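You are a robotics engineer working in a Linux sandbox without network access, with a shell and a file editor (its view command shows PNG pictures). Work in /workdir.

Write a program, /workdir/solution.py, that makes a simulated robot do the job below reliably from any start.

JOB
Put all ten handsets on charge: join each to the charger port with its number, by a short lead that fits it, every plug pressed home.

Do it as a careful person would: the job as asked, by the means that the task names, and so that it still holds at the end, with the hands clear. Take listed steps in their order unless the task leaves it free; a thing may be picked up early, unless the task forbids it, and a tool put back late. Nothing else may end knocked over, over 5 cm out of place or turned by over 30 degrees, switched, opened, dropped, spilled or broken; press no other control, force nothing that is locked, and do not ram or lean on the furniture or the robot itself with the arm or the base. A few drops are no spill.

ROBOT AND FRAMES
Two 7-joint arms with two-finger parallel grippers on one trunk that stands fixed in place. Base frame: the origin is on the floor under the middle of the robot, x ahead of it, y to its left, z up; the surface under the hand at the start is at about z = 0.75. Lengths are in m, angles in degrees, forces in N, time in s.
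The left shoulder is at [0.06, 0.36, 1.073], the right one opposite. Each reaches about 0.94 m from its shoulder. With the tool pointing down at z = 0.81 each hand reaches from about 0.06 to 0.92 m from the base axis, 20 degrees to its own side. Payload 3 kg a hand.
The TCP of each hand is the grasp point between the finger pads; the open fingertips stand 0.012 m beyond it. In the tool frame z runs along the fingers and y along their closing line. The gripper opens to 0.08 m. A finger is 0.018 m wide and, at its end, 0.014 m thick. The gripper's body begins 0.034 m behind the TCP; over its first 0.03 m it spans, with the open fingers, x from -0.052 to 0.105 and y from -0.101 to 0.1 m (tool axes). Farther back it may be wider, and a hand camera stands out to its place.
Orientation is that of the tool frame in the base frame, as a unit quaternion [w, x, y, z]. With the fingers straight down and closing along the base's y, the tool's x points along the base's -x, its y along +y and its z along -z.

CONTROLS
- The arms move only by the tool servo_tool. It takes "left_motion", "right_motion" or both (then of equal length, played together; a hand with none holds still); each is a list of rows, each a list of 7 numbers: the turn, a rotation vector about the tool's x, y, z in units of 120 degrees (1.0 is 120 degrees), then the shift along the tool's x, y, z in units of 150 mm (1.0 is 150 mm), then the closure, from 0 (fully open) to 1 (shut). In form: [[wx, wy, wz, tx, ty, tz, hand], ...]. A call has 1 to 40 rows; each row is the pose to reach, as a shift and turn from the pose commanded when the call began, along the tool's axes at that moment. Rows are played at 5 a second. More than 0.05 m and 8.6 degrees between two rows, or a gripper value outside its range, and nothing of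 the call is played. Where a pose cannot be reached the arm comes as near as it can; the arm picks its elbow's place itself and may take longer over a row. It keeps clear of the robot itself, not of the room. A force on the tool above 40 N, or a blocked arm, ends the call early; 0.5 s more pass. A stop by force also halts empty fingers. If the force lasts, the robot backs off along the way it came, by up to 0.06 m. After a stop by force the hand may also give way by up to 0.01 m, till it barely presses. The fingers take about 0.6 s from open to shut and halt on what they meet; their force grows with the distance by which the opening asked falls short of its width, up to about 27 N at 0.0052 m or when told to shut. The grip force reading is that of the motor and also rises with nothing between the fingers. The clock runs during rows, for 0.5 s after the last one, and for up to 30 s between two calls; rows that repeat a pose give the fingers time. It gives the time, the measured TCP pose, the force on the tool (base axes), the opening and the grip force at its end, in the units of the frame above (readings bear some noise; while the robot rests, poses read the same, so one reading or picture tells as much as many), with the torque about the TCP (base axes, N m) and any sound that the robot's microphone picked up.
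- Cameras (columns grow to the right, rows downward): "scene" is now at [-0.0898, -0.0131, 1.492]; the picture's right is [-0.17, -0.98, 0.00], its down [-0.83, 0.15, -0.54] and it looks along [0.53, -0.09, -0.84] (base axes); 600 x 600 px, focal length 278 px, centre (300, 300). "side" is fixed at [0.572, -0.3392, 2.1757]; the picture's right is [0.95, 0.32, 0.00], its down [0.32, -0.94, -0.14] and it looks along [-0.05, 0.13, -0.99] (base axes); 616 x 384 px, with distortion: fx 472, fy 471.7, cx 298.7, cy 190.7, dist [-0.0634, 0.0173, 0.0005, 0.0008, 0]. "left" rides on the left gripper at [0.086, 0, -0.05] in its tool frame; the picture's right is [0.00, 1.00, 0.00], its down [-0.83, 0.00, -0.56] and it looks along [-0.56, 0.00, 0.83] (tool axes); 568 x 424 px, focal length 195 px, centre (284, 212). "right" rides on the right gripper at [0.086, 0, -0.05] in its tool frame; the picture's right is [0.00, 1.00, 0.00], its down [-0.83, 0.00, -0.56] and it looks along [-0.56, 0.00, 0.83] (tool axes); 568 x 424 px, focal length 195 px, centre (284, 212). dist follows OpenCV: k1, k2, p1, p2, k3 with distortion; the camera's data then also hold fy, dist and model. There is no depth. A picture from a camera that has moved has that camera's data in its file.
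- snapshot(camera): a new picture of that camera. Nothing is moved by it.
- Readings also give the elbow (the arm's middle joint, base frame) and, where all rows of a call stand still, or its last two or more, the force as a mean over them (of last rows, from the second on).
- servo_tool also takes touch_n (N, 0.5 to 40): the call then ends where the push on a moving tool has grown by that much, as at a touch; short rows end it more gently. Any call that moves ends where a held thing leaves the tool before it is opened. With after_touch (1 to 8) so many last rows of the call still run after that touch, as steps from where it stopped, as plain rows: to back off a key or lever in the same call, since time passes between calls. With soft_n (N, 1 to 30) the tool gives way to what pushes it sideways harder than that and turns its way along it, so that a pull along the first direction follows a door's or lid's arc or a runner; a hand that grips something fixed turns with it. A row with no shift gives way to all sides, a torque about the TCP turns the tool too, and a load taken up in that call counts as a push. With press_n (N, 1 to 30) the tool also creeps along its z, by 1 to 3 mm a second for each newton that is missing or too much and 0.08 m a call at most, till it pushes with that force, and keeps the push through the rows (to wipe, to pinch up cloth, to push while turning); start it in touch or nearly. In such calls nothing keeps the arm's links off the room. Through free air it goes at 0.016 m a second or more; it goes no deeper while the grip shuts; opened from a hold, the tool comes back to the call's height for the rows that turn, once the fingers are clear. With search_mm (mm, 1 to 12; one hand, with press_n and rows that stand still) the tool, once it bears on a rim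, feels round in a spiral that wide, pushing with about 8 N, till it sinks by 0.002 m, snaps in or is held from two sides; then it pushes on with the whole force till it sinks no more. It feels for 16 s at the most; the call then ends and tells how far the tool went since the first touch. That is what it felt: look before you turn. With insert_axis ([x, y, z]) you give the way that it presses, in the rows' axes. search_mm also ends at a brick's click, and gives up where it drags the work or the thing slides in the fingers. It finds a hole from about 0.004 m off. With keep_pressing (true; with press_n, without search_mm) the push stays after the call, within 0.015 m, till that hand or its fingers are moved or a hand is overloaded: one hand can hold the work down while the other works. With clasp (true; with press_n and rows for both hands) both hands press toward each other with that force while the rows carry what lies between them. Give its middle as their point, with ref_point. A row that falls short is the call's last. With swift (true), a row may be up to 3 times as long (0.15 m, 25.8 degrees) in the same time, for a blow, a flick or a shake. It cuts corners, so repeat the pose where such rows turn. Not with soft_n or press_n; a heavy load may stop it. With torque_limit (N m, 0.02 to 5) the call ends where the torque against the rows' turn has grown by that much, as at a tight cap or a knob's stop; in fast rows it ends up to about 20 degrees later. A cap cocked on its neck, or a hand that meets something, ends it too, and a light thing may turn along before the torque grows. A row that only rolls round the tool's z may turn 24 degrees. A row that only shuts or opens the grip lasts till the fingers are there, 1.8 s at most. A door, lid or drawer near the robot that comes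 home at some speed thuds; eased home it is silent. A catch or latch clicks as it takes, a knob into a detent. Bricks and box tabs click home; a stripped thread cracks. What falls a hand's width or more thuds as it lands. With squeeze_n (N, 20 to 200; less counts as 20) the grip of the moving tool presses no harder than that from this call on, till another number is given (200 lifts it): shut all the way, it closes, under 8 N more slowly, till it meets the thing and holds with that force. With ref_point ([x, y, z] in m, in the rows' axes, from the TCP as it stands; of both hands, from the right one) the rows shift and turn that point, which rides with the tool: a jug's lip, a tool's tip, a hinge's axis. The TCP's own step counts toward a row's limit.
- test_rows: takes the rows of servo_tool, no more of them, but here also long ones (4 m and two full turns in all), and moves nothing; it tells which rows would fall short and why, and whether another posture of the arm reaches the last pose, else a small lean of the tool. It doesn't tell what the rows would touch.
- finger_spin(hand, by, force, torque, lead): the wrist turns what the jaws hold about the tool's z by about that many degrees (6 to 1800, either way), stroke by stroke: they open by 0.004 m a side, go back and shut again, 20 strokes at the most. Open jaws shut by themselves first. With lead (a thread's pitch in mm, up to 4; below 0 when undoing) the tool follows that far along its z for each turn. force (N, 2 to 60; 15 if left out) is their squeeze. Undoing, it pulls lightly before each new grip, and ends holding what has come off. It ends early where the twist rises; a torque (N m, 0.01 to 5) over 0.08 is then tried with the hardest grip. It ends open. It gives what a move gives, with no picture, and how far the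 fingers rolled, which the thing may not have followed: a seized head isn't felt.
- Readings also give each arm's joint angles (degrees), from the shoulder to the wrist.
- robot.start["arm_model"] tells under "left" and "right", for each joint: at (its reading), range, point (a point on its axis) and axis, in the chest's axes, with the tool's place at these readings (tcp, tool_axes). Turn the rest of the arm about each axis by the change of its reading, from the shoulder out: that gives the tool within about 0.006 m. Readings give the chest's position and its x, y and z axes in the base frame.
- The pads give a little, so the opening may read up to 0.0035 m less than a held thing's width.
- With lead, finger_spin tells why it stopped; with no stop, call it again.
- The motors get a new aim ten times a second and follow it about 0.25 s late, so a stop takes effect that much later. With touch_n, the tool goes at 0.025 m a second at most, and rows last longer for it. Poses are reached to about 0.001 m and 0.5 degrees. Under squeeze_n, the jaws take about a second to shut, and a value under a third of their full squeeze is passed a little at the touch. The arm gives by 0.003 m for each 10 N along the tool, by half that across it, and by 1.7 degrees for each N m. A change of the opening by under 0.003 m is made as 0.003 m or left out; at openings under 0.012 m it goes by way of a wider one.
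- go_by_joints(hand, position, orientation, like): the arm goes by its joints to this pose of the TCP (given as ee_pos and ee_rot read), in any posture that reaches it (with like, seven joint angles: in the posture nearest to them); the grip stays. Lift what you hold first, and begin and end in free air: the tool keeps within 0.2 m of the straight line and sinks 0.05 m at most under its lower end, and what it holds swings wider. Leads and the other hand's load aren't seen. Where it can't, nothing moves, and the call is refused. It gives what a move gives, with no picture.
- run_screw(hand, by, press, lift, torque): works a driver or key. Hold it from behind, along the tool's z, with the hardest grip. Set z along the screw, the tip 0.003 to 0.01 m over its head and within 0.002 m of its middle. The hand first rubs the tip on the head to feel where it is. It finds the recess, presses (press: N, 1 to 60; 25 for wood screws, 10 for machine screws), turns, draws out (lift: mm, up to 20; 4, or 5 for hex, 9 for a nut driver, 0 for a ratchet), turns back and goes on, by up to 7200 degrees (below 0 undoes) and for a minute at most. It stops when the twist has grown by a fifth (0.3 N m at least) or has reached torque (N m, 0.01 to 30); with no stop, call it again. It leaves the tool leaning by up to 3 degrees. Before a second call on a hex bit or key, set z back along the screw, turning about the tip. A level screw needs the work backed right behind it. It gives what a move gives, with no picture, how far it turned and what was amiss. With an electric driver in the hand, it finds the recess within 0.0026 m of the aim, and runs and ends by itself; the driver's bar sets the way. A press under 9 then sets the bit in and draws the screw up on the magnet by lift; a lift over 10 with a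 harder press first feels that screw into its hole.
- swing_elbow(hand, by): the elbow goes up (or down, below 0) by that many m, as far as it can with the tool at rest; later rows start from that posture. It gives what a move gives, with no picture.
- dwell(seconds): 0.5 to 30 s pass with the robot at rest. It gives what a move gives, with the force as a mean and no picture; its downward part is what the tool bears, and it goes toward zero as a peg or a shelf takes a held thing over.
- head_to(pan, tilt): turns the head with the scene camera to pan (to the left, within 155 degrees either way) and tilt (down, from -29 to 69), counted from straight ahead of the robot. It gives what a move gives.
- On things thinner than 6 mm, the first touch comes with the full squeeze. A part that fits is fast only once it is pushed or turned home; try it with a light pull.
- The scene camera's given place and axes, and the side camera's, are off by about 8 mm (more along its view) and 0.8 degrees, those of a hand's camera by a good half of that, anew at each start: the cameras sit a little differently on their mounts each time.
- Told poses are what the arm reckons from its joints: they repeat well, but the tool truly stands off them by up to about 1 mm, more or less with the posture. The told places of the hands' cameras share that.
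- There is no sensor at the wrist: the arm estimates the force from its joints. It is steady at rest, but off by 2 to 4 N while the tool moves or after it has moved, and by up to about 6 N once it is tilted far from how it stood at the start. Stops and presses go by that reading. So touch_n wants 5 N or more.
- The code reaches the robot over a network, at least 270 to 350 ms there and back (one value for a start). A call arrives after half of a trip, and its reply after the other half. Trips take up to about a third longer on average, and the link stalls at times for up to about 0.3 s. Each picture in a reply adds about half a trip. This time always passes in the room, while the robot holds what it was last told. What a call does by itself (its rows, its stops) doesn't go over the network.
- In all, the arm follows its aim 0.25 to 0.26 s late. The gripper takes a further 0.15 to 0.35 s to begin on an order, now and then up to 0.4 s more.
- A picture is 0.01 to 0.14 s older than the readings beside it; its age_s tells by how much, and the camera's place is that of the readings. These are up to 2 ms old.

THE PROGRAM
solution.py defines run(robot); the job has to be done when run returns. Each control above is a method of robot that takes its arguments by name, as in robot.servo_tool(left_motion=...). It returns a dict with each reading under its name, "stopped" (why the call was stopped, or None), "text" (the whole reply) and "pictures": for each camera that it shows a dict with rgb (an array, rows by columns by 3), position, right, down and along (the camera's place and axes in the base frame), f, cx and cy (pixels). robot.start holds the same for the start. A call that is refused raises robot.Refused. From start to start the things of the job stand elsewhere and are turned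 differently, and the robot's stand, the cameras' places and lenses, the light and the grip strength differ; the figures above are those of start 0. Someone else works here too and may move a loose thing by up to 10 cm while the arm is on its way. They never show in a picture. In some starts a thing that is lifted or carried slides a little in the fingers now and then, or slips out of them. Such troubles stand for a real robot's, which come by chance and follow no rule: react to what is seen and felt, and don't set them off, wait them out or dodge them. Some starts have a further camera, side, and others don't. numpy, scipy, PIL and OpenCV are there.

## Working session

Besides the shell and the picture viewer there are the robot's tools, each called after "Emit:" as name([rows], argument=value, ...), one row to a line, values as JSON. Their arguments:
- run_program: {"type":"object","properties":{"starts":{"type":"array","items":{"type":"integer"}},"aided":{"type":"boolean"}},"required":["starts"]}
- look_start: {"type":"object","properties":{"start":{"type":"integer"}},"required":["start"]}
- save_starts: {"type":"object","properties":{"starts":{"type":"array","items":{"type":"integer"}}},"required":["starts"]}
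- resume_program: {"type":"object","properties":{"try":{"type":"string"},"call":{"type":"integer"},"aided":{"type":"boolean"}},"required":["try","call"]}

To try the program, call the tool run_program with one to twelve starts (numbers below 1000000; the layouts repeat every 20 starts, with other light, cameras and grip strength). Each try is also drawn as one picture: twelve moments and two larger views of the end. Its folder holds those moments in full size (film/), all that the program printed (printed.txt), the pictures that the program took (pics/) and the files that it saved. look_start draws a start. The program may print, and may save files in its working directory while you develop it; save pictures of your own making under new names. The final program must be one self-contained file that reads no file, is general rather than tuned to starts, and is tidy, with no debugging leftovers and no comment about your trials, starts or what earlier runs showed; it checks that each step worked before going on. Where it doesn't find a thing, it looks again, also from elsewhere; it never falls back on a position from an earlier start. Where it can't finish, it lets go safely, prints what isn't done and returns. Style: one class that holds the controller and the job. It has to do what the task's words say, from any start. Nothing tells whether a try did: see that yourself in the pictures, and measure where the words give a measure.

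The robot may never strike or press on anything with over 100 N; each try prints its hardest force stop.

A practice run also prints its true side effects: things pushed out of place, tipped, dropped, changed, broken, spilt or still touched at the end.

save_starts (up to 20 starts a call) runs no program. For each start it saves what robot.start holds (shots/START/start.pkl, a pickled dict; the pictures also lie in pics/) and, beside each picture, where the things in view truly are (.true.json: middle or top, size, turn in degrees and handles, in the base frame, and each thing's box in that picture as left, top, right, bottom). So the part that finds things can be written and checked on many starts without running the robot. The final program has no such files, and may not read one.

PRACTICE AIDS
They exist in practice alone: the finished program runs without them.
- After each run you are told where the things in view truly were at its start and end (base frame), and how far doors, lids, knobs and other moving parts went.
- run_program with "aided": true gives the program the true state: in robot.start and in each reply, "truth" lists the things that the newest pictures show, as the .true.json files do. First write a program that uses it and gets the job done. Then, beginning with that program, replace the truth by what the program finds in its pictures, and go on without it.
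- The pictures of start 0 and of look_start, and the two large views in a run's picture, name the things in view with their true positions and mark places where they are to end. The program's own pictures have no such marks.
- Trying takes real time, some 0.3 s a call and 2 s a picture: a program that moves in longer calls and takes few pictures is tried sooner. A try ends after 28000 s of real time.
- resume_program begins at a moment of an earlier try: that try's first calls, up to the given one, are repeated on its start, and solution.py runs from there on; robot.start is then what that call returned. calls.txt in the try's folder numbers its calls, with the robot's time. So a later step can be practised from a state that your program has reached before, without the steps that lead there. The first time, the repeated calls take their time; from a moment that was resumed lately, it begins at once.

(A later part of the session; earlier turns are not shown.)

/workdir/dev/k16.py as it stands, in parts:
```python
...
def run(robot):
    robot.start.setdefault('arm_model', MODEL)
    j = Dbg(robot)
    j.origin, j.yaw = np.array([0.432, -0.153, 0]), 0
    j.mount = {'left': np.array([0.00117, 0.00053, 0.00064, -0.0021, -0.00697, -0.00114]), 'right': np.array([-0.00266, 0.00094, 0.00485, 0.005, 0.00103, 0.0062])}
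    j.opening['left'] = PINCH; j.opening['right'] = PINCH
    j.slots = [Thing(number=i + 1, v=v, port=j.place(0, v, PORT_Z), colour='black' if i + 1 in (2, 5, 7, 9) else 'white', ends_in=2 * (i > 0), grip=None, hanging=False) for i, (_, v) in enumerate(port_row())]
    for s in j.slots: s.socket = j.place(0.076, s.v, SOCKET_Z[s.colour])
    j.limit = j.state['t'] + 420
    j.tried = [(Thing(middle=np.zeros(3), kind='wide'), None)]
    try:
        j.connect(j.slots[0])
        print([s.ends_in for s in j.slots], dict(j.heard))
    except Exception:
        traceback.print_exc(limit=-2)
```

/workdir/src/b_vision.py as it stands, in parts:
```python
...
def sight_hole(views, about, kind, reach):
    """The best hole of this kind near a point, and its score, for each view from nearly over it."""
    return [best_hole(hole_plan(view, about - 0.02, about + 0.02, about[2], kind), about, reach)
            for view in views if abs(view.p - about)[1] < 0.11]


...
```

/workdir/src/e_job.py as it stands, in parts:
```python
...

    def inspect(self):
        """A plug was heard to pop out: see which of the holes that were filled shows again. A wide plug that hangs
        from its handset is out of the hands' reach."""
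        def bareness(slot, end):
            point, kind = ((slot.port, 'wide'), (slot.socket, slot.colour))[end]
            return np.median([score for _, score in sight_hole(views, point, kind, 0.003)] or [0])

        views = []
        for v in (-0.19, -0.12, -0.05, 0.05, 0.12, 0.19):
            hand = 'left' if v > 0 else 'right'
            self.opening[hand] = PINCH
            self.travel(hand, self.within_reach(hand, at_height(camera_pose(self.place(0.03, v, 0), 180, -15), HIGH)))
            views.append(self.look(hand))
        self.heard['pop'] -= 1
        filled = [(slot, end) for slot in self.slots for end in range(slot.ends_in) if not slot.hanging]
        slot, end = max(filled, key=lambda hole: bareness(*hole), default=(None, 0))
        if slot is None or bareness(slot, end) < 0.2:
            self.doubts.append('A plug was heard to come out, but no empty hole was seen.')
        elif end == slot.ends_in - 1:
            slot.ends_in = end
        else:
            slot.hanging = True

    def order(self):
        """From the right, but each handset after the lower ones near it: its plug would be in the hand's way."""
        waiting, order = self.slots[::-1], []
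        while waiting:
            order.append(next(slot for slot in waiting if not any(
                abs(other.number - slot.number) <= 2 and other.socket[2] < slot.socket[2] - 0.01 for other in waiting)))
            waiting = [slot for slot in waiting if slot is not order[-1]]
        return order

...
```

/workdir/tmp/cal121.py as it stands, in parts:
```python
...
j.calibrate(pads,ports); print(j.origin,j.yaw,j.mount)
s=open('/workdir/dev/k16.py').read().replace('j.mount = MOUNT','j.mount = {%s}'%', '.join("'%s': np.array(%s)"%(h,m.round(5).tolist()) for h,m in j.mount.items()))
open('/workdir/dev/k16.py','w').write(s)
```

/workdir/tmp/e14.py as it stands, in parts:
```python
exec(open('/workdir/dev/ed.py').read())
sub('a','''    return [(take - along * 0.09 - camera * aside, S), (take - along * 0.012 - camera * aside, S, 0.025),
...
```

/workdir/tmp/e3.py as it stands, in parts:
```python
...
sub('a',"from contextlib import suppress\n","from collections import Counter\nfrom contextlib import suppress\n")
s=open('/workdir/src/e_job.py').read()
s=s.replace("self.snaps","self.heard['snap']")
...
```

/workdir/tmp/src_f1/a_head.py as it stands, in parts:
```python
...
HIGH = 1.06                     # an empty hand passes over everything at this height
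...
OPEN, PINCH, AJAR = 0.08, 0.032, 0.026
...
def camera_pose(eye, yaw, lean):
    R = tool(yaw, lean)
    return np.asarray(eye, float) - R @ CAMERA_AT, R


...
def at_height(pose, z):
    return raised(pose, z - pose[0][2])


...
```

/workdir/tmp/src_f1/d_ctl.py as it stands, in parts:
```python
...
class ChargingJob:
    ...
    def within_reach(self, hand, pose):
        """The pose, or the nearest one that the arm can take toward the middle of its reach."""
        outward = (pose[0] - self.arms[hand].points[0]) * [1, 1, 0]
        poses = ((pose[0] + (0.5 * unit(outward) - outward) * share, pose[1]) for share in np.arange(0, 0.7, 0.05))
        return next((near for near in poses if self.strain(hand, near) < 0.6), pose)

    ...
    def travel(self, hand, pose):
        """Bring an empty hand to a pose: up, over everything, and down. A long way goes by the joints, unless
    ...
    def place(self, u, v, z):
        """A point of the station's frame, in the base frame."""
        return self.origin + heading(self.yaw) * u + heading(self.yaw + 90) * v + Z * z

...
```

Emit:
resume_program(try="054_start121", call=822, aided=true)

```text
start 121: the program ran to its end; ended at 2005 s after 122 calls; force stops 0; side effects: none; picture: runs/058_start121/film.png
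truly, at the start (base frame, m): short white lead middle [0.577, 0.189, 0.753]; wide white plug middle [0.587, 0.1, 0.754], turned -139.0 degrees; narrow white plug middle [0.626, 0.114, 0.753], turned -115.0 degrees; short black lead middle [0.303, -0.416, 0.755]; wide black plug middle [0.291, -0.324, 0.754], turned 75.0 degrees; round-pin black plug middle [0.332, -0.335, 0.754], turned -113.0 degrees; short white lead middle [0.553, 0.194, 0.754]; wide white plug middle [0.492, 0.127, 0.754], turned -133.0 degrees; narrow white plug middle [0.527, 0.111, 0.754], turned -121.0 degrees; short white lead middle [0.257, 0.25, 0.752]; wide white plug middle [0.276, 0.163, 0.754], turned -64.0 degrees; narrow white plug middle [0.314, 0.182, 0.753], turned 148.0 degrees; short black lead middle [0.65, -0.512, 0.752]; wide black plug middle [0.629, -0.424, 0.754], turned 90.0 degrees; round-pin black plug middle [0.671, -0.424, 0.754], turned -105.0 degrees; short white lead middle [0.506, -0.582, 0.752]
truly, at the end (base frame, m): short white lead middle [0.434, 0.018, 0.905]; wide white plug middle [0.432, 0.018, 0.79], turned -90.0 degrees; narrow white plug middle [0.509, 0.018, 0.914], turned 90.0 degrees; short black lead middle [0.449, -0.307, 0.886]; wide black plug middle [0.432, -0.286, 0.79], turned -89.0 degrees; round-pin black plug middle [0.508, -0.286, 0.883], turned -90.0 degrees; short white lead middle [0.463, -0.094, 0.89]; wide white plug middle [0.432, -0.058, 0.789], turned -90.0 degrees; narrow white plug middle [0.507, -0.058, 0.914], turned 90.0 degrees; short white lead middle [0.457, -0.295, 0.883]; wide white plug middle [0.432, -0.324, 0.79], turned -89.0 degrees; narrow white plug middle [0.508, -0.324, 0.914], turned 90.0 degrees;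 short black lead middle [0.468, -0.058, 0.886]; wide black plug middle [0.433, -0.02, 0.79], turned -90.0 degrees; round-pin black plug middle [0.508, -0.02, 0.883], turned -90.0 degrees; short white lead middle [0.471, -0.132, 0.894]
[2, 2, 2, 2, 2, 2, 2, 2, 2, 2] {'snap': 2}
```

```bash
cd /workdir; dev/lg.sh 058_start121 170 | head -80; cat dev/fp.py | head -30
```

```text
0 wide [<slot 1>]
31 pick [right <w wide 0.74 (0.417,0.174) 276 c25> w152 w074 [800.8 -2,0,-3] [R796.1+]
74 lay_out [<slot 1> <w white 0.88 (0.351,0.181) 78 c44>]
91 pick [left <w white 0.81 (0.296,0.075) 110 c35> w121 w059 [929.9 -1,-4,-3] [R925.2+]
# pictures of a run without log: python3 dev/fp.py run lo hi [cols] [z]
exec(open('/workdir/dev/off.py').read())
def fpics(d):
    d=rundir(d); G=sorted(glob.glob(d+'/pics/*.png'),key=lambda g:int(os.path.basename(g).split('_')[0]))
    N=[int(l.split()[0]) for l in open(d+'/calls.txt') if 'snapshot' in l]
    return dict(zip(N,G[len(G)-len(N):]))
if __name__=='__main__':
    pics=fpics
    a=sys.argv
    ns=(int(a[2]),int(a[3])) if ',' not in a[2] else [int(x) for x in a[2].split(',')]
    show(a[1],ns,int(a[4]) if len(a)>4 else 3,float(a[5]) if len(a)>5 else 0.8)
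```

View /workdir/runs/058_start121/film.png

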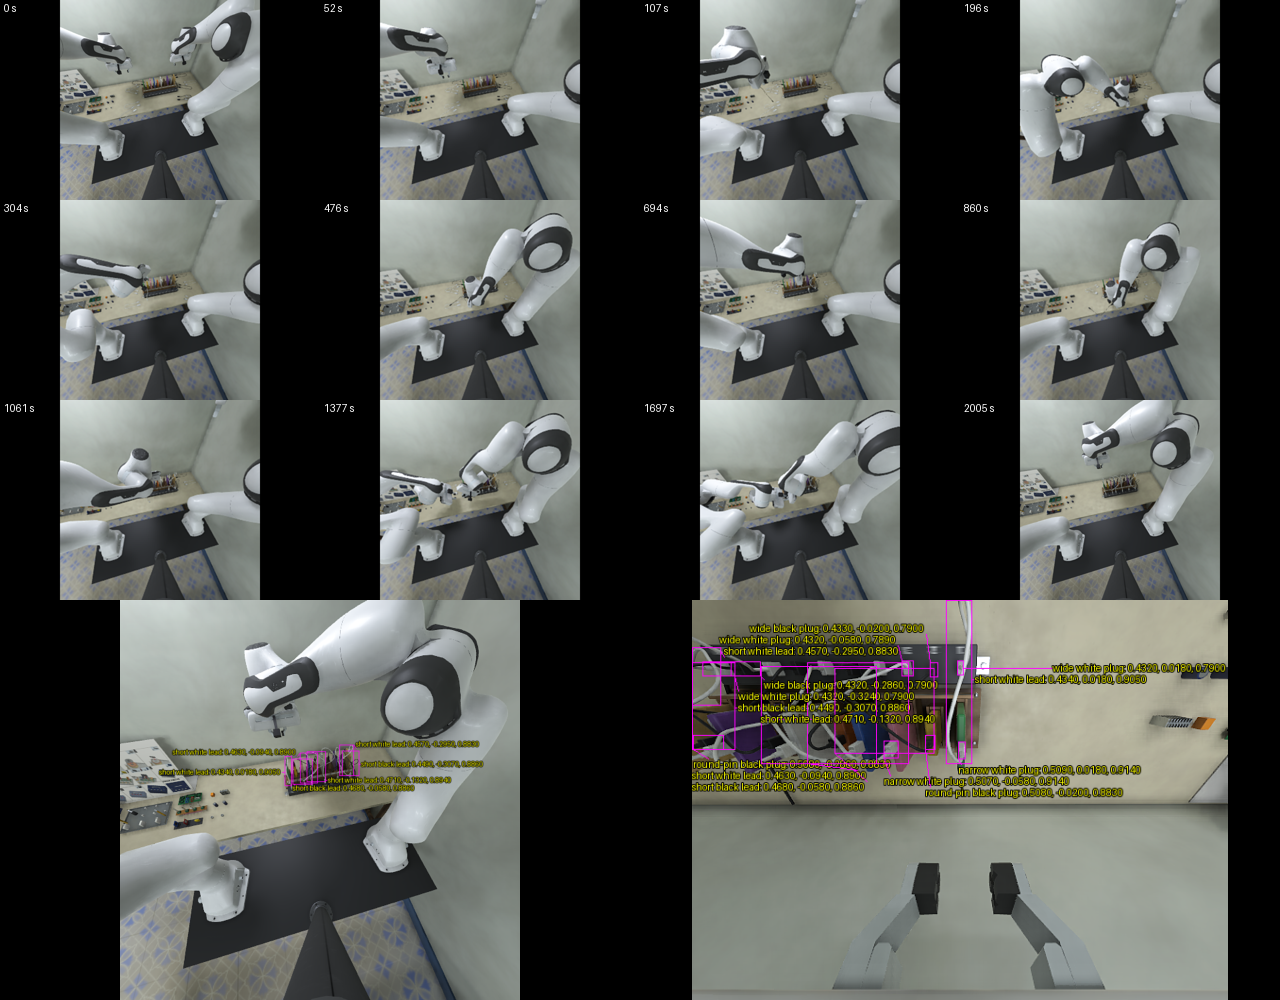

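```bash
cd /workdir; head -40 runs/058_start121/printed.txt | cut -c1-170; tail -125 runs/058_start121/calls.txt | head -42 | cut -c1-120; ls runs/058_start121/pics | head -30
```

```text
[2, 2, 2, 2, 2, 2, 2, 2, 2, 2] {'snap': 2}
820 1740.3 s servo_tool
821 1741.8 s servo_tool
822 1742.1 s snapshot
823 1744.4 s servo_tool
824 1746.1 s servo_tool
825 1746.4 s snapshot
826 1749.0 s servo_tool
827 1750.4 s servo_tool
828 1750.8 s snapshot
829 1753.0 s servo_tool
830 1755.9 s go_by_joints
831 1758.2 s go_by_joints
832 1759.9 s servo_tool
833 1760.3 s snapshot
834 1763.6 s servo_tool
835 1765.0 s servo_tool
836 1765.4 s snapshot
837 1767.5 s servo_tool
838 1769.7 s go_by_joints
839 1771.2 s servo_tool
840 1771.5 s snapshot
841 1773.6 s servo_tool
842 1778.1 s go_by_joints
843 1780.1 s servo_tool
844 1788.5 s servo_tool
845 1790.3 s servo_tool
846 1795.0 s go_by_joints
847 1796.4 s servo_tool
848 1796.8 s snapshot
849 1798.5 s servo_tool
850 1801.6 s go_by_joints
851 1804.5 s go_by_joints
852 1806.0 s servo_tool
853 1806.3 s snapshot
854 1808.9 s servo_tool
855 1811.8 s go_by_joints
856 1814.5 s go_by_joints
857 1816.3 s servo_tool
858 1816.6 s snapshot
859 1818.9 s servo_tool
860 1821.1 s servo_tool
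861 1822.6 s servo_tool
1002_right.json
1002_right.png
889_left.json
889_left.png
892_left.json
892_left.png
895_left.json
895_left.png
900_right.json
900_right.png
903_right.json
903_right.png
907_right.json
907_right.png
916_right.json
916_right.png
921_left.json
921_left.png
926_right.json
926_right.png
941_left.json
941_left.png
965_left.json
965_left.png
970_right.json
970_right.png
982_left.json
982_left.png
986_left.json
986_left.png
```

```bash
cd /workdir; python3 - <<'E'
import cv2,numpy as np
ims=[cv2.imread(f'runs/058_start121/pics/{n}.png') for n in ('889_left','892_left','895_left','916_right','921_left','926_right')]
m=np.vstack([np.hstack(ims[:3]),np.hstack(ims[3:])])
cv2.imwrite('tmp/m.png',m)
E
```

```text
(no output)
```

View /workdir/tmp/m.png

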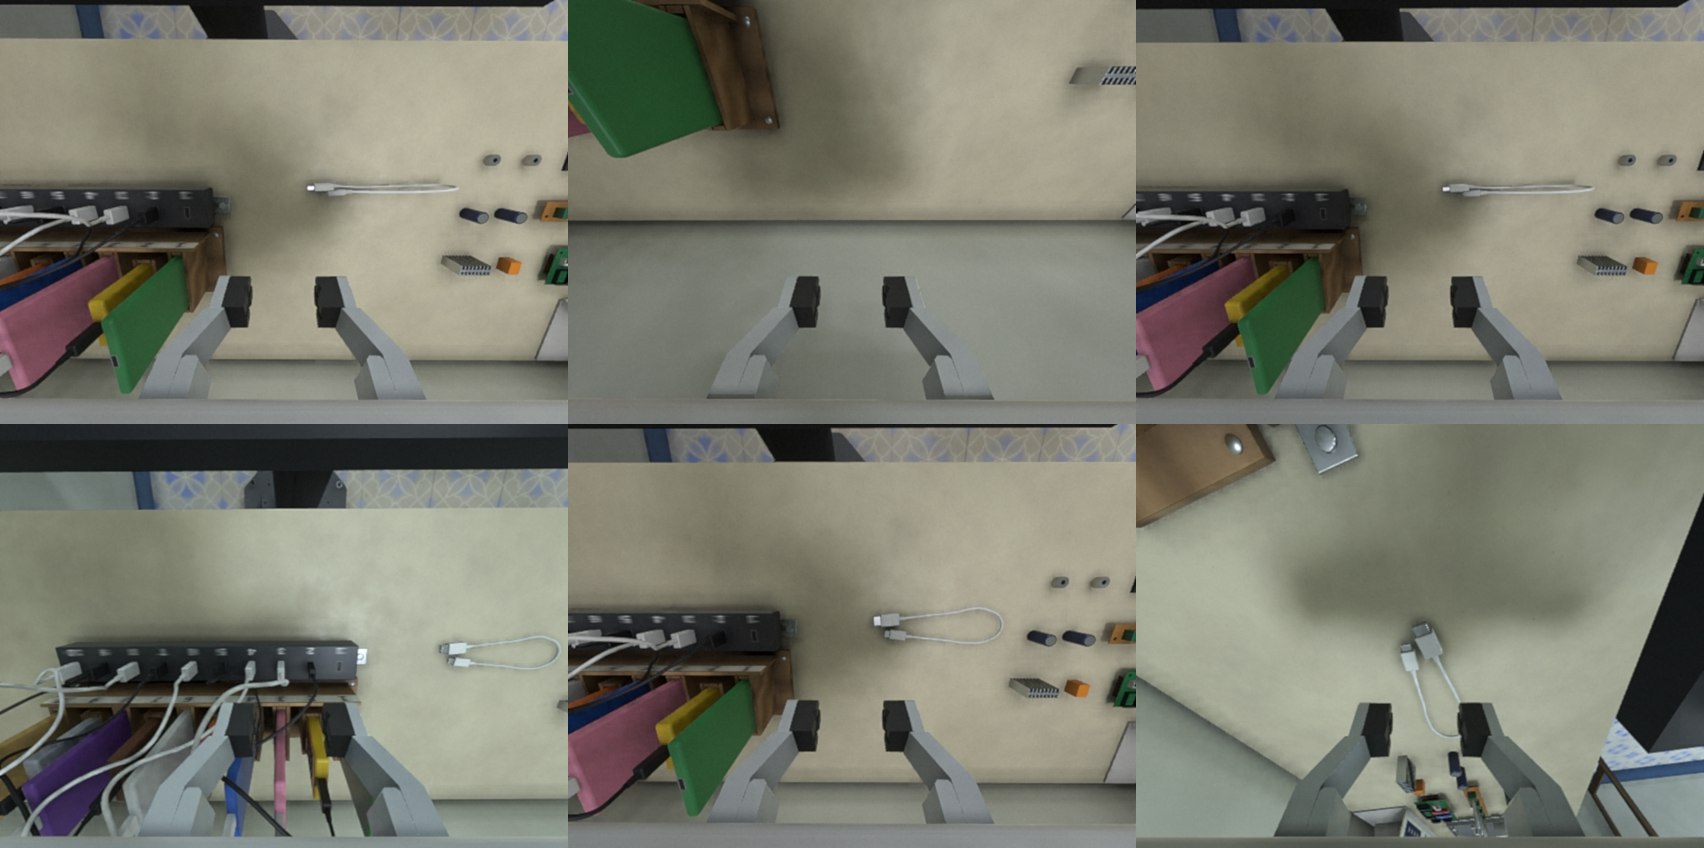

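```bash
cd /workdir; ls runs/054_start138 runs/054_start138/film; cat runs/054_start138/printed.txt; cat src/b_vision.py
```

```text
runs/054_start138:
calls.txt
film
film.png
pics
printed.txt
solution.py

runs/054_start138/film:
00_0s.png
01_51s.png
02_112s.png
03_179s.png
04_284s.png
05_446s.png
06_685s.png
07_845s.png
08_1051s.png
09_1296s.png
10_1596s.png
11_1905s.png
All plugs were pressed home.

# ---------------------------------------------------------------- vision

def project(view, points):
    q = (np.asarray(points) - view.p) @ view.R
    return q[..., :2] / np.maximum(q[..., 2:], 1e-3) * view.f + view.c


def remounted(view, mount):
    """The view as it truly is, given its camera's shift and turn from the told place."""
    p, R = view.told
    return Thing(**{**vars(view), 'p': p + R @ mount[:3], 'R': R @ Rotation.from_rotvec(mount[3:]).as_matrix()})


def sample(image, pixels, border=0):
    flat = np.asarray(pixels, np.float32).reshape(-1, 2)
    padded = np.resize(flat, (-(-len(flat) // 1024), 1024, 2))
    values = cv2.remap(image, padded, None, cv2.INTER_LINEAR, borderValue=(border,) * 4)
    return values.reshape(-1, *image.shape[2:])[:len(flat)].reshape(pixels.shape[:-1] + image.shape[2:])


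def find_pads(rgb):
    """Pixel centres of the two dark finger pads against a plain ground, or None."""
    grey = cv2.GaussianBlur(rgb.astype(np.float32).mean(2), (0, 0), 0.7)
    top, blobs, square = 245, [], np.ones((5, 5))
    for left, right in ((120, 250), (318, 448)):
        window = grey[top:372, left:right]
        smooth = cv2.blur(window, (15, 15))
        core = np.unravel_index(smooth.argmin(), smooth.shape)
        dark = window < 0.6 * smooth[core] + 0.4 * np.median(window)
        labels = cv2.connectedComponents(cv2.morphologyEx(dark.astype(np.uint8), cv2.MORPH_OPEN, square))[1]
        blob = cv2.morphologyEx((labels == labels[core]).astype(np.uint8), cv2.MORPH_CLOSE, square)
        rows, columns = np.nonzero(blob)
        blobs.append((columns.mean() + left, rows.mean() + top, len(rows)))
    (u0, v0, n0), (u1, v1, n1) = blobs
    sound = abs(v0 - v1) < 6 and abs(n0 - n1) < 0.15 * n0 and 0.033 < n0 / (u1 - u0) ** 2 < 0.056
    return np.array([[u0, v0], [u1, v1]]) if sound else None


def plan_view(view, low, high, z, step):
    """The picture laid flat on the plane at height z: rows run along x, columns along y."""
    xs, ys = np.arange(low[0], high[0], step), np.arange(low[1], high[1], step)
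    points = grid(xs, ys, [z]).reshape(len(xs), len(ys), 3)
    pixels = project(view, points).astype(np.float32)
    rgb = cv2.remap(view.rgb, pixels, None, cv2.INTER_CUBIC)
    seen = cv2.remap(view.clear, pixels, None, cv2.INTER_NEAREST) > 0
    return Thing(rgb=rgb, seen=seen, points=points, low=np.array(low[:2], float), step=step, eye=view.p)


def at(plan, image, points, border=0):
    return sample(image, ((points[..., :2] - plan.low) / plan.step)[..., ::-1], border)


def mark_leads(plan):
    """Give the plan its marks: how white, how black and how unlike the table each point is."""
    rgb = plan.rgb.copy()
    rgb[~plan.seen] = np.median(rgb[plan.seen], 0)
    scale = plan.step / 0.002
    ground = cv2.medianBlur(cv2.resize(rgb, None, fx=scale, fy=scale, interpolation=cv2.INTER_AREA), 29)
    ground = np.log(cv2.resize(ground.astype(np.float32), rgb.shape[1::-1]) + 8)
    change = np.log(cv2.GaussianBlur(rgb.astype(np.float32), (0, 0), 0.6) + 8) - ground
    bluer = change[..., 2] - change[..., :2].mean(2)
    black = np.clip((np.clip(bluer, 0, 0.3) * 0.8 - change.mean(2) - 0.3) / 0.45, 0, 1)
    light = np.clip((change[..., 2] + 0.2) / 0.2, 0, 1)
    reach = np.ones((round(0.025 / plan.step) | 1,) * 2)
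    peak = cv2.dilate(cv2.GaussianBlur(bluer * light * plan.seen, (0, 0), 0.0012 / plan.step), reach)
    neutral = np.clip((bluer / np.clip(cv2.blur(peak, reach.shape), 0.09, 0.3) - 0.25) / 0.5, 0, 1)
    white = neutral * light
    plan.marks = np.dstack([white, black, np.maximum(neutral, black)]) * plan.seen[..., None].astype(np.float32)
    plan.anything = plan.marks[..., 2].copy()
    plan.thick = cv2.morphologyEx(plan.anything, cv2.MORPH_OPEN, cv2.getStructuringElement(cv2.MORPH_ELLIPSE, (7, 7)))


def plug_pattern(kind, on_edge, colour):
    """Sample points (along, across; from the middle of the body) and their weight for each mark. Seen aslant, a
    plug shows its sides: so also how far each point then moves outward, and how high over the middle it lies."""
    length, width, thick, tip, tip_width, tip_thick = np.array(PLUGS[kind]) * 1000
    if on_edge:
        width, thick, tip_width, tip_thick = thick, width, tip_thick, tip_width
    end, half, tip_half, own = length / 2, width / 2, tip_width / 2, COLOURS.index(colour)

    def band(u0, u1, v0, v1, mark, weight, spread, lift=(0, 0)):
        us = np.linspace(u0, u1, max(2, round((u1 - u0) / 3.5) + 1))
        vs = np.linspace(v0, v1, max(2, round((v1 - v0) / 2.5) + 1))
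        points = grid(us, np.r_[-vs, vs])
        weights = np.tile(np.eye(3)[mark] * weight / len(points), (len(points), 1))
        return points / 1000, weights, np.sign(points) * spread / 2000, np.ones_like(points) * lift / 2000

    parts = [band(1 - end, end - 1, 0.5, half - 0.7, own, 0.35, (0, 0), (thick, thick)),
             band(1 - end, end - 1, half - 2, half - 0.7, own, 0.3, (0, thick), (thick, 0)),
             band(0.7 - end, 2.5 - end, 0.5, half - 0.7, own, 0.08, (thick, 0)),
             band(-end - 22, -end - 1, 0.1, 0.7, own, 0.15, (0, 0)),
             band(end + 1, end + tip - 0.7, 0.1, max(tip_half - 1, 0.3), 2, 0.12, (tip_thick, 0)),
             band(-end, end, half + 0.7, half + 3, own, -0.6, (0, thick)),
             band(-end - 6, -end - 0.7, 3.5, max(half, 5), own, -0.3, (thick, 0)),
             band(-end - 22, -end - 8, 4.5, 7, own, -0.1, (0, 0)),
             band(end + tip + 0.7, end + tip + 4, 0.1, half, own, -0.25, (tip_thick, 0)),
             band(end + 0.7, end + tip, tip_half + 1.5, half + 2, own, -0.1, (thick, tip_thick))]
    return [np.vstack(column) for column in zip(*parts)]


def placed(poses, offsets):
    """Where points given along and across a thing lie, for each of its poses (x, y, heading in degrees)."""
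    c, s = np.cos(np.radians(poses[:, 2:])), np.sin(np.radians(poses[:, 2:]))
    u, v = offsets[..., 0], offsets[..., 1]
    return np.stack([poses[:, :1] + c * u - s * v, poses[:, 1:2] + s * u + c * v], -1)


def shapes_of(colours):
    return [(kind, on_edge, colour) for colour in colours for kind in (colour, 'wide') for on_edge in (False, True)]


def find_plugs(plan, shapes, least):
    """The plugs of these shapes (kind, on edge, colour) in a marked plan, best match first."""
    found = []
    stride, size = round(0.003 / plan.step), round(0.005 / plan.step) | 1
    for kind, on_edge, colour in shapes:
        offsets, weights, spread, lift = plug_pattern(kind, on_edge, colour)
        height = PLUGS[kind][1 if on_edge else 2] / 2

        def rate(poses):
            slant = (poses[:, :2] - plan.eye[:2]) / (plan.eye[2] - TABLE)
            own_slant = placed(np.c_[0 * slant, -poses[:, 2]], slant[:, None])
            points = placed(poses, offsets + spread * np.abs(own_slant) + lift * own_slant)
            points = points + slant[:, None] * (height + TABLE - plan.points[0, 0, 2])
            return at(plan, plan.marks, points).reshape(len(poses), -1) @ weights.ravel()

        solid = cv2.blur(plan.marks[..., COLOURS.index(colour)], (size, size))[::stride, ::stride]
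        seeds = plan.points[::stride, ::stride][solid > 0.55][:1500, :2]
        if not len(seeds):
            continue
        poses = [np.c_[seeds, np.full(len(seeds), yaw)] for yaw in range(0, 360, 15)]
        poses, scores = np.vstack(poses), np.concatenate([rate(p) for p in poses])
        for _ in range(16):
            if not len(poses) or scores.max() < least - 0.15:
                break
            pose = poses[scores.argmax()]
            far = np.linalg.norm(poses[:, :2] - pose[:2], axis=1) > 0.008
            poses, scores = poses[far], scores[far]
            guesses = [pose, pose + [0, 0, 180]]
            for reach in (1.5, 1.5, 0.7, 0.3):
                moves = grid(*[np.arange(-2, 3)] * 3) * [0.001, 0.001, 3] * reach
                guesses = [(t + moves)[rate(t + moves).argmax()] for t in guesses]
            results = rate(np.array(guesses))
            x, y, yaw = guesses[results.argmax()]
            middle = np.array([x, y, TABLE + height])
            found.append(Thing(kind=kind, on_edge=on_edge, colour=colour, score=results.max(), yaw=yaw % 360,
                               middle=middle, face=middle + heading(yaw) * PLUGS[kind][0] / 2, plan=plan))
    kept = []
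    for plug in sorted(found, key=lambda p: -p.score):
        if plug.score > least and all(np.linalg.norm(plug.middle - k.middle) > 0.011 for k in kept):
            plug.cable = follow_cable(plan, plug)
            kept.append(plug)
    return kept


def follow_cable(plan, plug):
    """Poses (x, y, heading) every CABLE_STEP along the cable from a plug's rear, as far as it can be followed."""
    mark = np.ascontiguousarray(plan.marks[..., COLOURS.index(plug.colour)])
    ahead = np.arange(1, 7) * 0.002
    line, flanks = grid(ahead, [0]), grid(ahead, [-0.005, 0.005])
    rear = plug.middle - heading(plug.yaw) * (PLUGS[plug.kind][0] / 2 + 0.004)
    pose, path, misses = np.array([*rear[:2], plug.yaw + 180]), [], 0
    bends = np.arange(-30, 31, 5)
    while len(path) < 56 and misses < 3:
        poses = pose + np.outer(bends, [0, 0, 1])
        scores = at(plan, mark, placed(poses, line)).mean(1) - 0.5 * at(plan, mark, placed(poses, flanks)).mean(1)
        best = (scores - 0.004 * np.abs(bends)).argmax()
        pose = poses[best] + heading(poses[best, 2]) * CABLE_STEP
        misses = misses + 1 if scores[best] < 0.22 else 0
        path.append(pose)
    return np.reshape(path[:len(path) - misses], (-1, 3))


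def course(plug):
    """Points on the bench along a plug and its cable."""
    points = np.vstack([plug.face[:2], plug.middle[:2], plug.cable[:, :2]])
    return np.c_[points, np.full(len(points), TABLE)]


def covered(plug):
    """The points at which a cable of the other colour passes over a plug's lead."""
    points, own = course(plug)[1:], COLOURS.index(plug.colour)
    points = np.vstack([points[:-1] + np.diff(points, axis=0) * share for share in np.arange(0, 1, 0.2)] + [points])
    marks = at(plug.plan, plug.plan.marks, points)
    return points[marks[:, 1 - own] - marks[:, own] > 0.5]


def contact(plug, other):
    """Over what length two plugs' cables run together: much for the ends of one lead, a little where leads cross."""
    return CABLE_STEP * (distances(course(plug), course(other)) < 0.005).sum()


def one_lead(plug, other):
    """Whether these are two ends of one lead, or two sightings of one end."""
    same = np.linalg.norm(plug.middle - other.middle) < 0.01
    return plug.colour == other.colour and (same or contact(plug, other) > 0.05)


def distances(points, others):
    """How far each point lies from the nearest of the others, seen from above."""
    return np.linalg.norm(points[:, None, :2] - others[:, :2], axis=2).min(1, initial=1.0)


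def clutter(plan, grip):
    """How much lies under the open fingers at a grip, or between them beside what they are to take."""
    p, R = grip.pose
    across = np.arange(0.0005, grip.opening / 2 + 0.018, 0.001)
    offsets = grid(np.arange(-0.011, 0.0115, 0.001), np.r_[-across[::-1], across], [0.008])
    own = (abs(offsets[:, 1]) < grip.opening / 2 + 0.001) & (abs(offsets @ R.T @ grip.across) < grip.half + 0.005)
    marks = (at(plan, plan.thick if grip.lift else plan.anything, p + offsets @ R.T) * ~own).reshape(23, -1)
    return 14 * max(0, cv2.blur(marks, (4, 4)).max() - 0.4) + np.clip(marks - 0.3, 0, 1).sum() / 31


def table_likeness(plan):
    """1 where the plan is about as light and as yellow as the table, 0 where it is far darker or greyer."""
    log = np.log(cv2.GaussianBlur(plan.rgb.astype(np.float32), (0, 0), 1.0) + 8)
    light, yellow = log.mean(2), log[..., :2].mean(2) - log[..., 2]
    ahead = plan.seen & (np.abs(plan.points[..., :2] - [0.48, -0.1]) < [0.2, 0.35]).all(2)
    table = ahead & (light > np.median(light[ahead]))
    return np.minimum(np.clip((light - np.median(light[table]) + 0.8) / 0.35, 0, 1),
                      np.clip((yellow - np.median(yellow[table]) + 0.18) / 0.1, 0, 1))


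def find_charger(view):
    """Rough (x, y, heading in degrees) of the middle of the row of ports: a dark bar on the light table."""
    plan = plan_view(view, (0.1, -0.7), (0.9, 0.5), (TABLE + PORT_Z) / 2, 0.002)
    light = table_likeness(plan)
    end = PITCH * (COUNT - 1) / 2 + 0.025
    along, deep = np.linspace(-end + 0.01, end - 0.01, 16), [-0.02, -0.008, 0.004]
    pairs = [(grid([-0.045, -0.034], along), grid([-0.022, 0.008], along))]
    pairs += [(grid(deep, [s * (end + 0.006), s * (end + 0.03)]), grid(deep, [s * (end - 0.006), s * (end - 0.03)]))
              for s in (-1, 1)]

    def rate(poses):
        steps = np.array([at(plan, light, placed(poses, outer)).mean(1) - at(plan, light, placed(poses, inner)).mean(1)
                          for outer, inner in pairs])
        return steps.min(0) + 0.5 * steps.mean(0)

    poses = grid(np.arange(0.3, 0.7, 0.006), np.arange(-0.35, 0.15, 0.008), np.arange(-12, 13, 3))
    poses = poses[rate(poses).argmax()] + grid(*[np.arange(-4, 5)] * 3) * [0.0015, 0.002, 0.5]
    scores = rate(poses)
    return poses[scores.argmax()] if scores.max() > 0.7 else None


def hole_plan(view, low, high, z, kind):
    """A plan whose score tells how much darker a hole of this kind would be there than each of its four sides."""
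    plan = plan_view(view, low, high, z, 0.0004)
    light = np.log(plan.rgb.max(2).astype(np.float32) + 12)
    half_x, half_y = np.array(HOLES[kind]) / 2
    x, y = np.meshgrid(*[np.arange(-24, 25) * plan.step] * 2, indexing='ij')

    def mean(area):
        return cv2.filter2D(light, -1, area.astype(np.float32) / area.sum())

    sides = [mean((s * u > a) & (s * u < a + 0.0016) & (np.abs(v) < b))
             for u, v, a, b in ((x, y, half_x, 0.7 * half_y), (y, x, half_y, 0.8 * half_x)) for s in (-1, 1)]
    inside = mean((np.abs(x) < half_x - 0.0004) & (np.abs(y) < half_y - 0.0005))
    score = 0.6 * np.min(sides, 0) + 0.4 * np.mean(sides, 0) - inside
    plan.score = cv2.GaussianBlur(score, (0, 0), 1.5) * plan.seen
    return plan


def best_hole(plan, point, reach):
    """The best scoring point of a hole plan within reach of point, and its score (0 on the window's border)."""
    offsets = grid(*[np.linspace(-reach, reach, 41)] * 2)
    scores = at(plan, plan.score, point[:2] + offsets)
    offset = offsets[scores.argmax()]
    return np.r_[point[:2] + offset, plan.points[0, 0, 2]], scores.max() * (np.abs(offset).max() < reach)


def sight_hole(views, about, kind, reach):
    """The best hole of this kind near a point, and its score, for each view from nearly over it."""
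    return [best_hole(hole_plan(view, about - 0.02, about + 0.02, about[2], kind), about, reach)
            for view in views if abs(view.p - about)[1] < 0.11]


def port_row():
    return np.c_[np.zeros(COUNT), PITCH * ((COUNT - 1) / 2 - np.arange(COUNT))]


def find_ports(view, rough):
    """Sightings (index, point) of the charger's ports near a rough (x, y, heading)."""
    plan = hole_plan(view, rough[:2] - [0.08, 0.22], rough[:2] + [0.08, 0.22], PORT_Z, 'wide')
    blurred = cv2.GaussianBlur(np.clip(plan.score, 0, 0.3), (0, 0), 2)
    poses = rough + grid(np.arange(-0.012, 0.0125, 0.001), np.arange(-0.018, 0.0185, 0.001), np.arange(-5, 5.1, 0.25))
    rows = placed(poses, port_row())
    row = rows[at(plan, blurred, rows).sum(1).argmax()]
    holes = [best_hole(plan, point, 0.003) for point in row]
    return [(i, point) for i, (point, score) in enumerate(holes) if score > 0.08]
```

View /workdir/runs/054_start138/film.png

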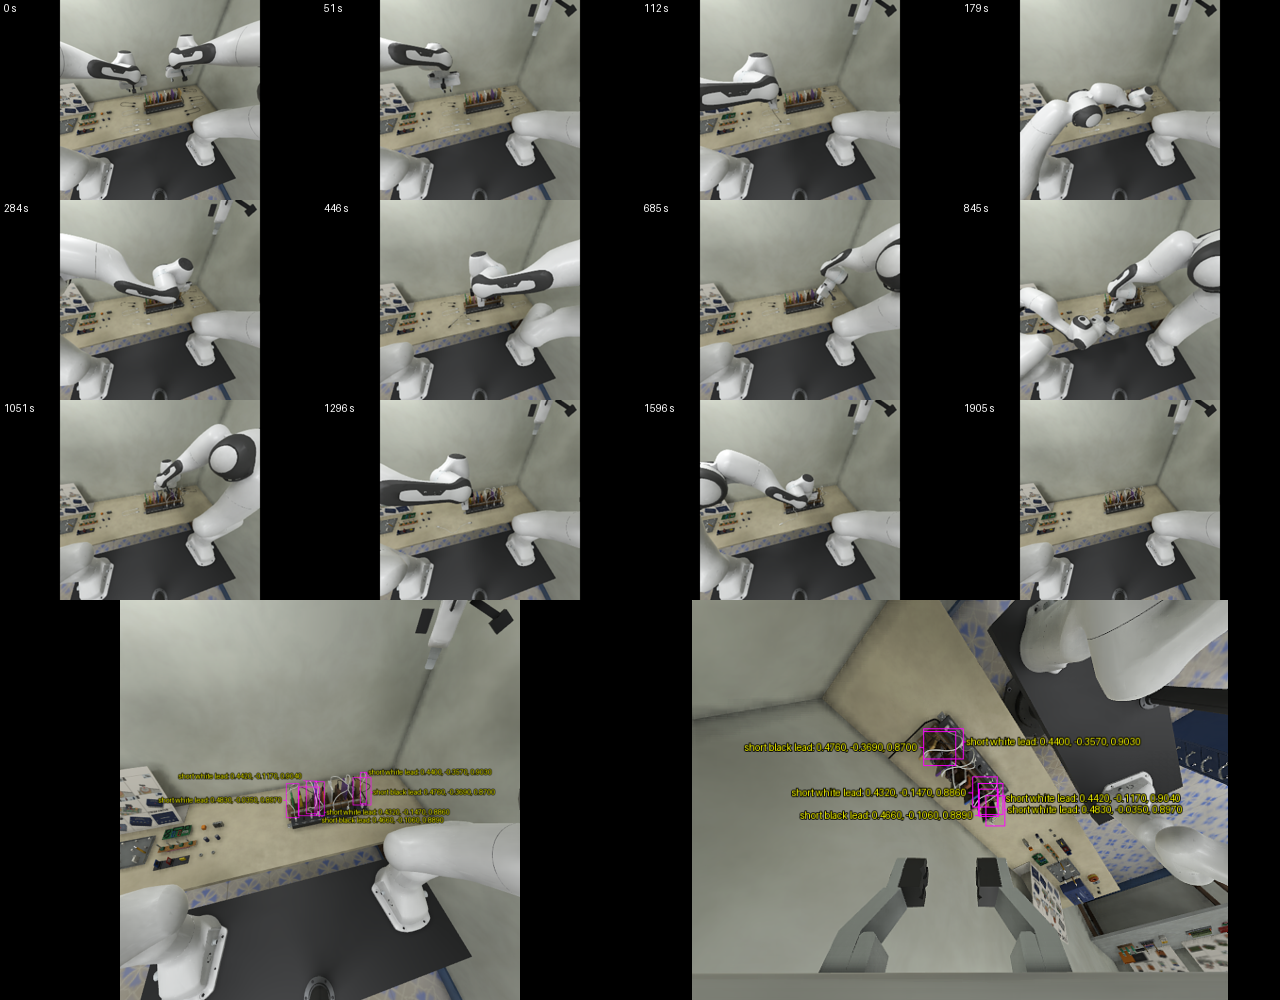

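```bash
cd /workdir; cp -r src tmp/src_f2pre; python3 - <<'E'
exec(open('/workdir/dev/ed.py').read())
s=open('src/e_job.py').read()
a=s.index('    def inspect(self):'); b=s.index('    def order(self):')
new='''    def barest_hole(self):
        """Look along the station for the filled hole that shows most like an empty one: (how much, slot, end)."""
        def bareness(slot, end):
            point, kind = ((slot.port, 'wide'), (slot.socket, slot.colour))[end]
            return np.median([score for _, score in sight_hole(views, point, kind, 0.003)] or [0])

        views = []
        for v in (-0.19, -0.12, -0.05, 0.05, 0.12, 0.19):
            hand = 'left' if v > 0 else 'right'
            self.opening[hand] = PINCH
            self.travel(hand, self.within_reach(hand, at_height(camera_pose(self.place(0.03, v, 0), 180, -15), HIGH)))
            views.append(self.look(hand))
        holes = [(bareness(slot, end), slot, end) for slot in self.slots for end in range(slot.ends_in)
                 if not slot.hanging]
        return max(holes, key=lambda hole: hole[0], default=(0, None, 0))

    def inspect(self):
        """A plug was heard to pop out: see which one. A wide plug that hangs from its handset is out of reach."""
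        bareness, slot, end = self.barest_hole()
        self.heard['pop'] -= 1
        if bareness < 0.2:
            self.doubts.append('A plug was heard to come out, but no empty hole was seen.')
        elif end == slot.ends_in - 1:
            slot.ends_in = end
        else:
            slot.hanging = True

'''
open('src/e_job.py','w').write(s[:a]+new+s[b:])
k=open('dev/k16.py').read()
k=k[:k.index('    j.limit =')]+'''    j.limit = j.state['t'] + 420
    views = []
    look = j.look
    def keep(hand):
        views.append(look(hand)); return views[-1]
    j.look = keep
    for s in j.slots:
        s.ends_in = 2
    print(j.barest_hole()[0], j.state['t'])
    for s in j.slots:
        print(s.number, [[round(float(sc), 2) for _, sc in sight_hole(views, p, kind, 0.003)] for p, kind in ((s.port, 'wide'), (s.socket, s.colour))])
'''
open('dev/k17.py','w').write(k)
E
dev/mk.sh dev/k17.py
```

```text
(no output)
```

Emit:
resume_program(try="054_start121", call=822, aided=true)

```text
start 121: the program ran to its end; ended at 1764 s after 15 calls; force stops 0; side effects: none; picture: runs/059_start121/film.png
truly, at the start (base frame, m): short white lead middle [0.577, 0.189, 0.753]; wide white plug middle [0.587, 0.1, 0.754], turned -139.0 degrees; narrow white plug middle [0.626, 0.114, 0.753], turned -115.0 degrees; short black lead middle [0.303, -0.416, 0.755]; wide black plug middle [0.291, -0.324, 0.754], turned 75.0 degrees; round-pin black plug middle [0.332, -0.335, 0.754], turned -113.0 degrees; short white lead middle [0.553, 0.194, 0.754]; wide white plug middle [0.492, 0.127, 0.754], turned -133.0 degrees; narrow white plug middle [0.527, 0.111, 0.754], turned -121.0 degrees; short white lead middle [0.257, 0.25, 0.752]; wide white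 plug middle [0.276, 0.163, 0.754], turned -64.0 degrees; narrow white plug middle [0.314, 0.182, 0.753], turned 148.0 degrees; short black lead middle [0.65, -0.512, 0.752]; wide black plug middle [0.629, -0.424, 0.754], turned 90.0 degrees; round-pin black plug middle [0.671, -0.424, 0.754], turned -105.0 degrees; short white lead middle [0.506, -0.582, 0.752]
truly, at the end (base frame, m): short white lead middle [0.402, 0.28, 0.769]; wide white plug middle [0.402, 0.186, 0.758], turned -178.0 degrees; narrow white plug middle [0.409, 0.205, 0.759], turned -175.0 degrees; short black lead middle [0.449, -0.307, 0.886]; wide black plug middle [0.432, -0.286, 0.79], turned -89.0 degrees; round-pin black plug middle [0.508, -0.286, 0.883], turned -90.0 degrees; short white lead middle [0.441, -0.078, 0.905]; wide white plug middle [0.432, -0.058, 0.789], turned -90.0 degrees; narrow white plug middle [0.507, -0.058, 0.914], turned 90.0 degrees; short white lead middle [0.457, -0.295, 0.883]; wide white plug middle [0.432, -0.324, 0.79], turned -89.0 degrees; narrow white plug middle [0.508, -0.324, 0.914], turned 90.0 degrees; short black lead middle [0.468, -0.058, 0.886]; wide black plug middle [0.433, -0.02, 0.79], turned -90.0 degrees; round-pin black plug middle [0.508, -0.02, 0.883], turned -90.0 degrees; short white lead middle [0.47, -0.131, 0.896]
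0.19014497 1763.4
1 [[0.01, 0.28], [0.0, 0.38]]
2 [[0.35, 0.0, 0.09], [0.0, 0.0, 0.07]]
3 [[-0.0, -0.0, -0.0], [0.06, 0.0, -0.0]]
4 [[-0.0, -0.0], [-0.12, 0.02]]
5 [[0.0, 0.0, 0.0], [0.0, 0.2, 0.08]]
6 [[-0.01, -0.08, -0.0], [0.0, -0.0, 0.01]]
7 [[-0.0, 0.02, 0.13], [0.0, 0.0, 0.07]]
8 [[-0.03, -0.01, -0.01], [0.01, -0.0, -0.0]]
9 [[0.0, 0.0, 0.15], [0.0, 0.09, 0.11]]
10 [[-0.0, 0.0], [0.0, -0.09]]
```

```bash
cd /workdir; ls runs/059_start121/pics; python3 - <<'E'
import cv2,numpy as np,glob
G=sorted(glob.glob('runs/059_start121/pics/*.png'))
ims=[cv2.imread(g) for g in G][-6:]
m=np.vstack([np.hstack(ims[:3]),np.hstack(ims[3:])])
cv2.imwrite('tmp/m.png',m)
import json
for g in G[-6:]: print(json.load(open(g[:-4]+'.json'))['position'])
E
```

```text
890_left.json
890_left.png
894_right.json
894_right.png
896_right.json
896_right.png
898_right.json
898_right.png
901_left.json
901_left.png
903_left.json
903_left.png
905_left.json
905_left.png
[0.4615, -0.3437, 1.1316]
[0.4617, -0.2734, 1.1324]
[0.4611, -0.2038, 1.1314]
[0.4623, -0.1028, 1.1311]
[0.4617, -0.0328, 1.1314]
[0.4617, 0.0373, 1.131]
```

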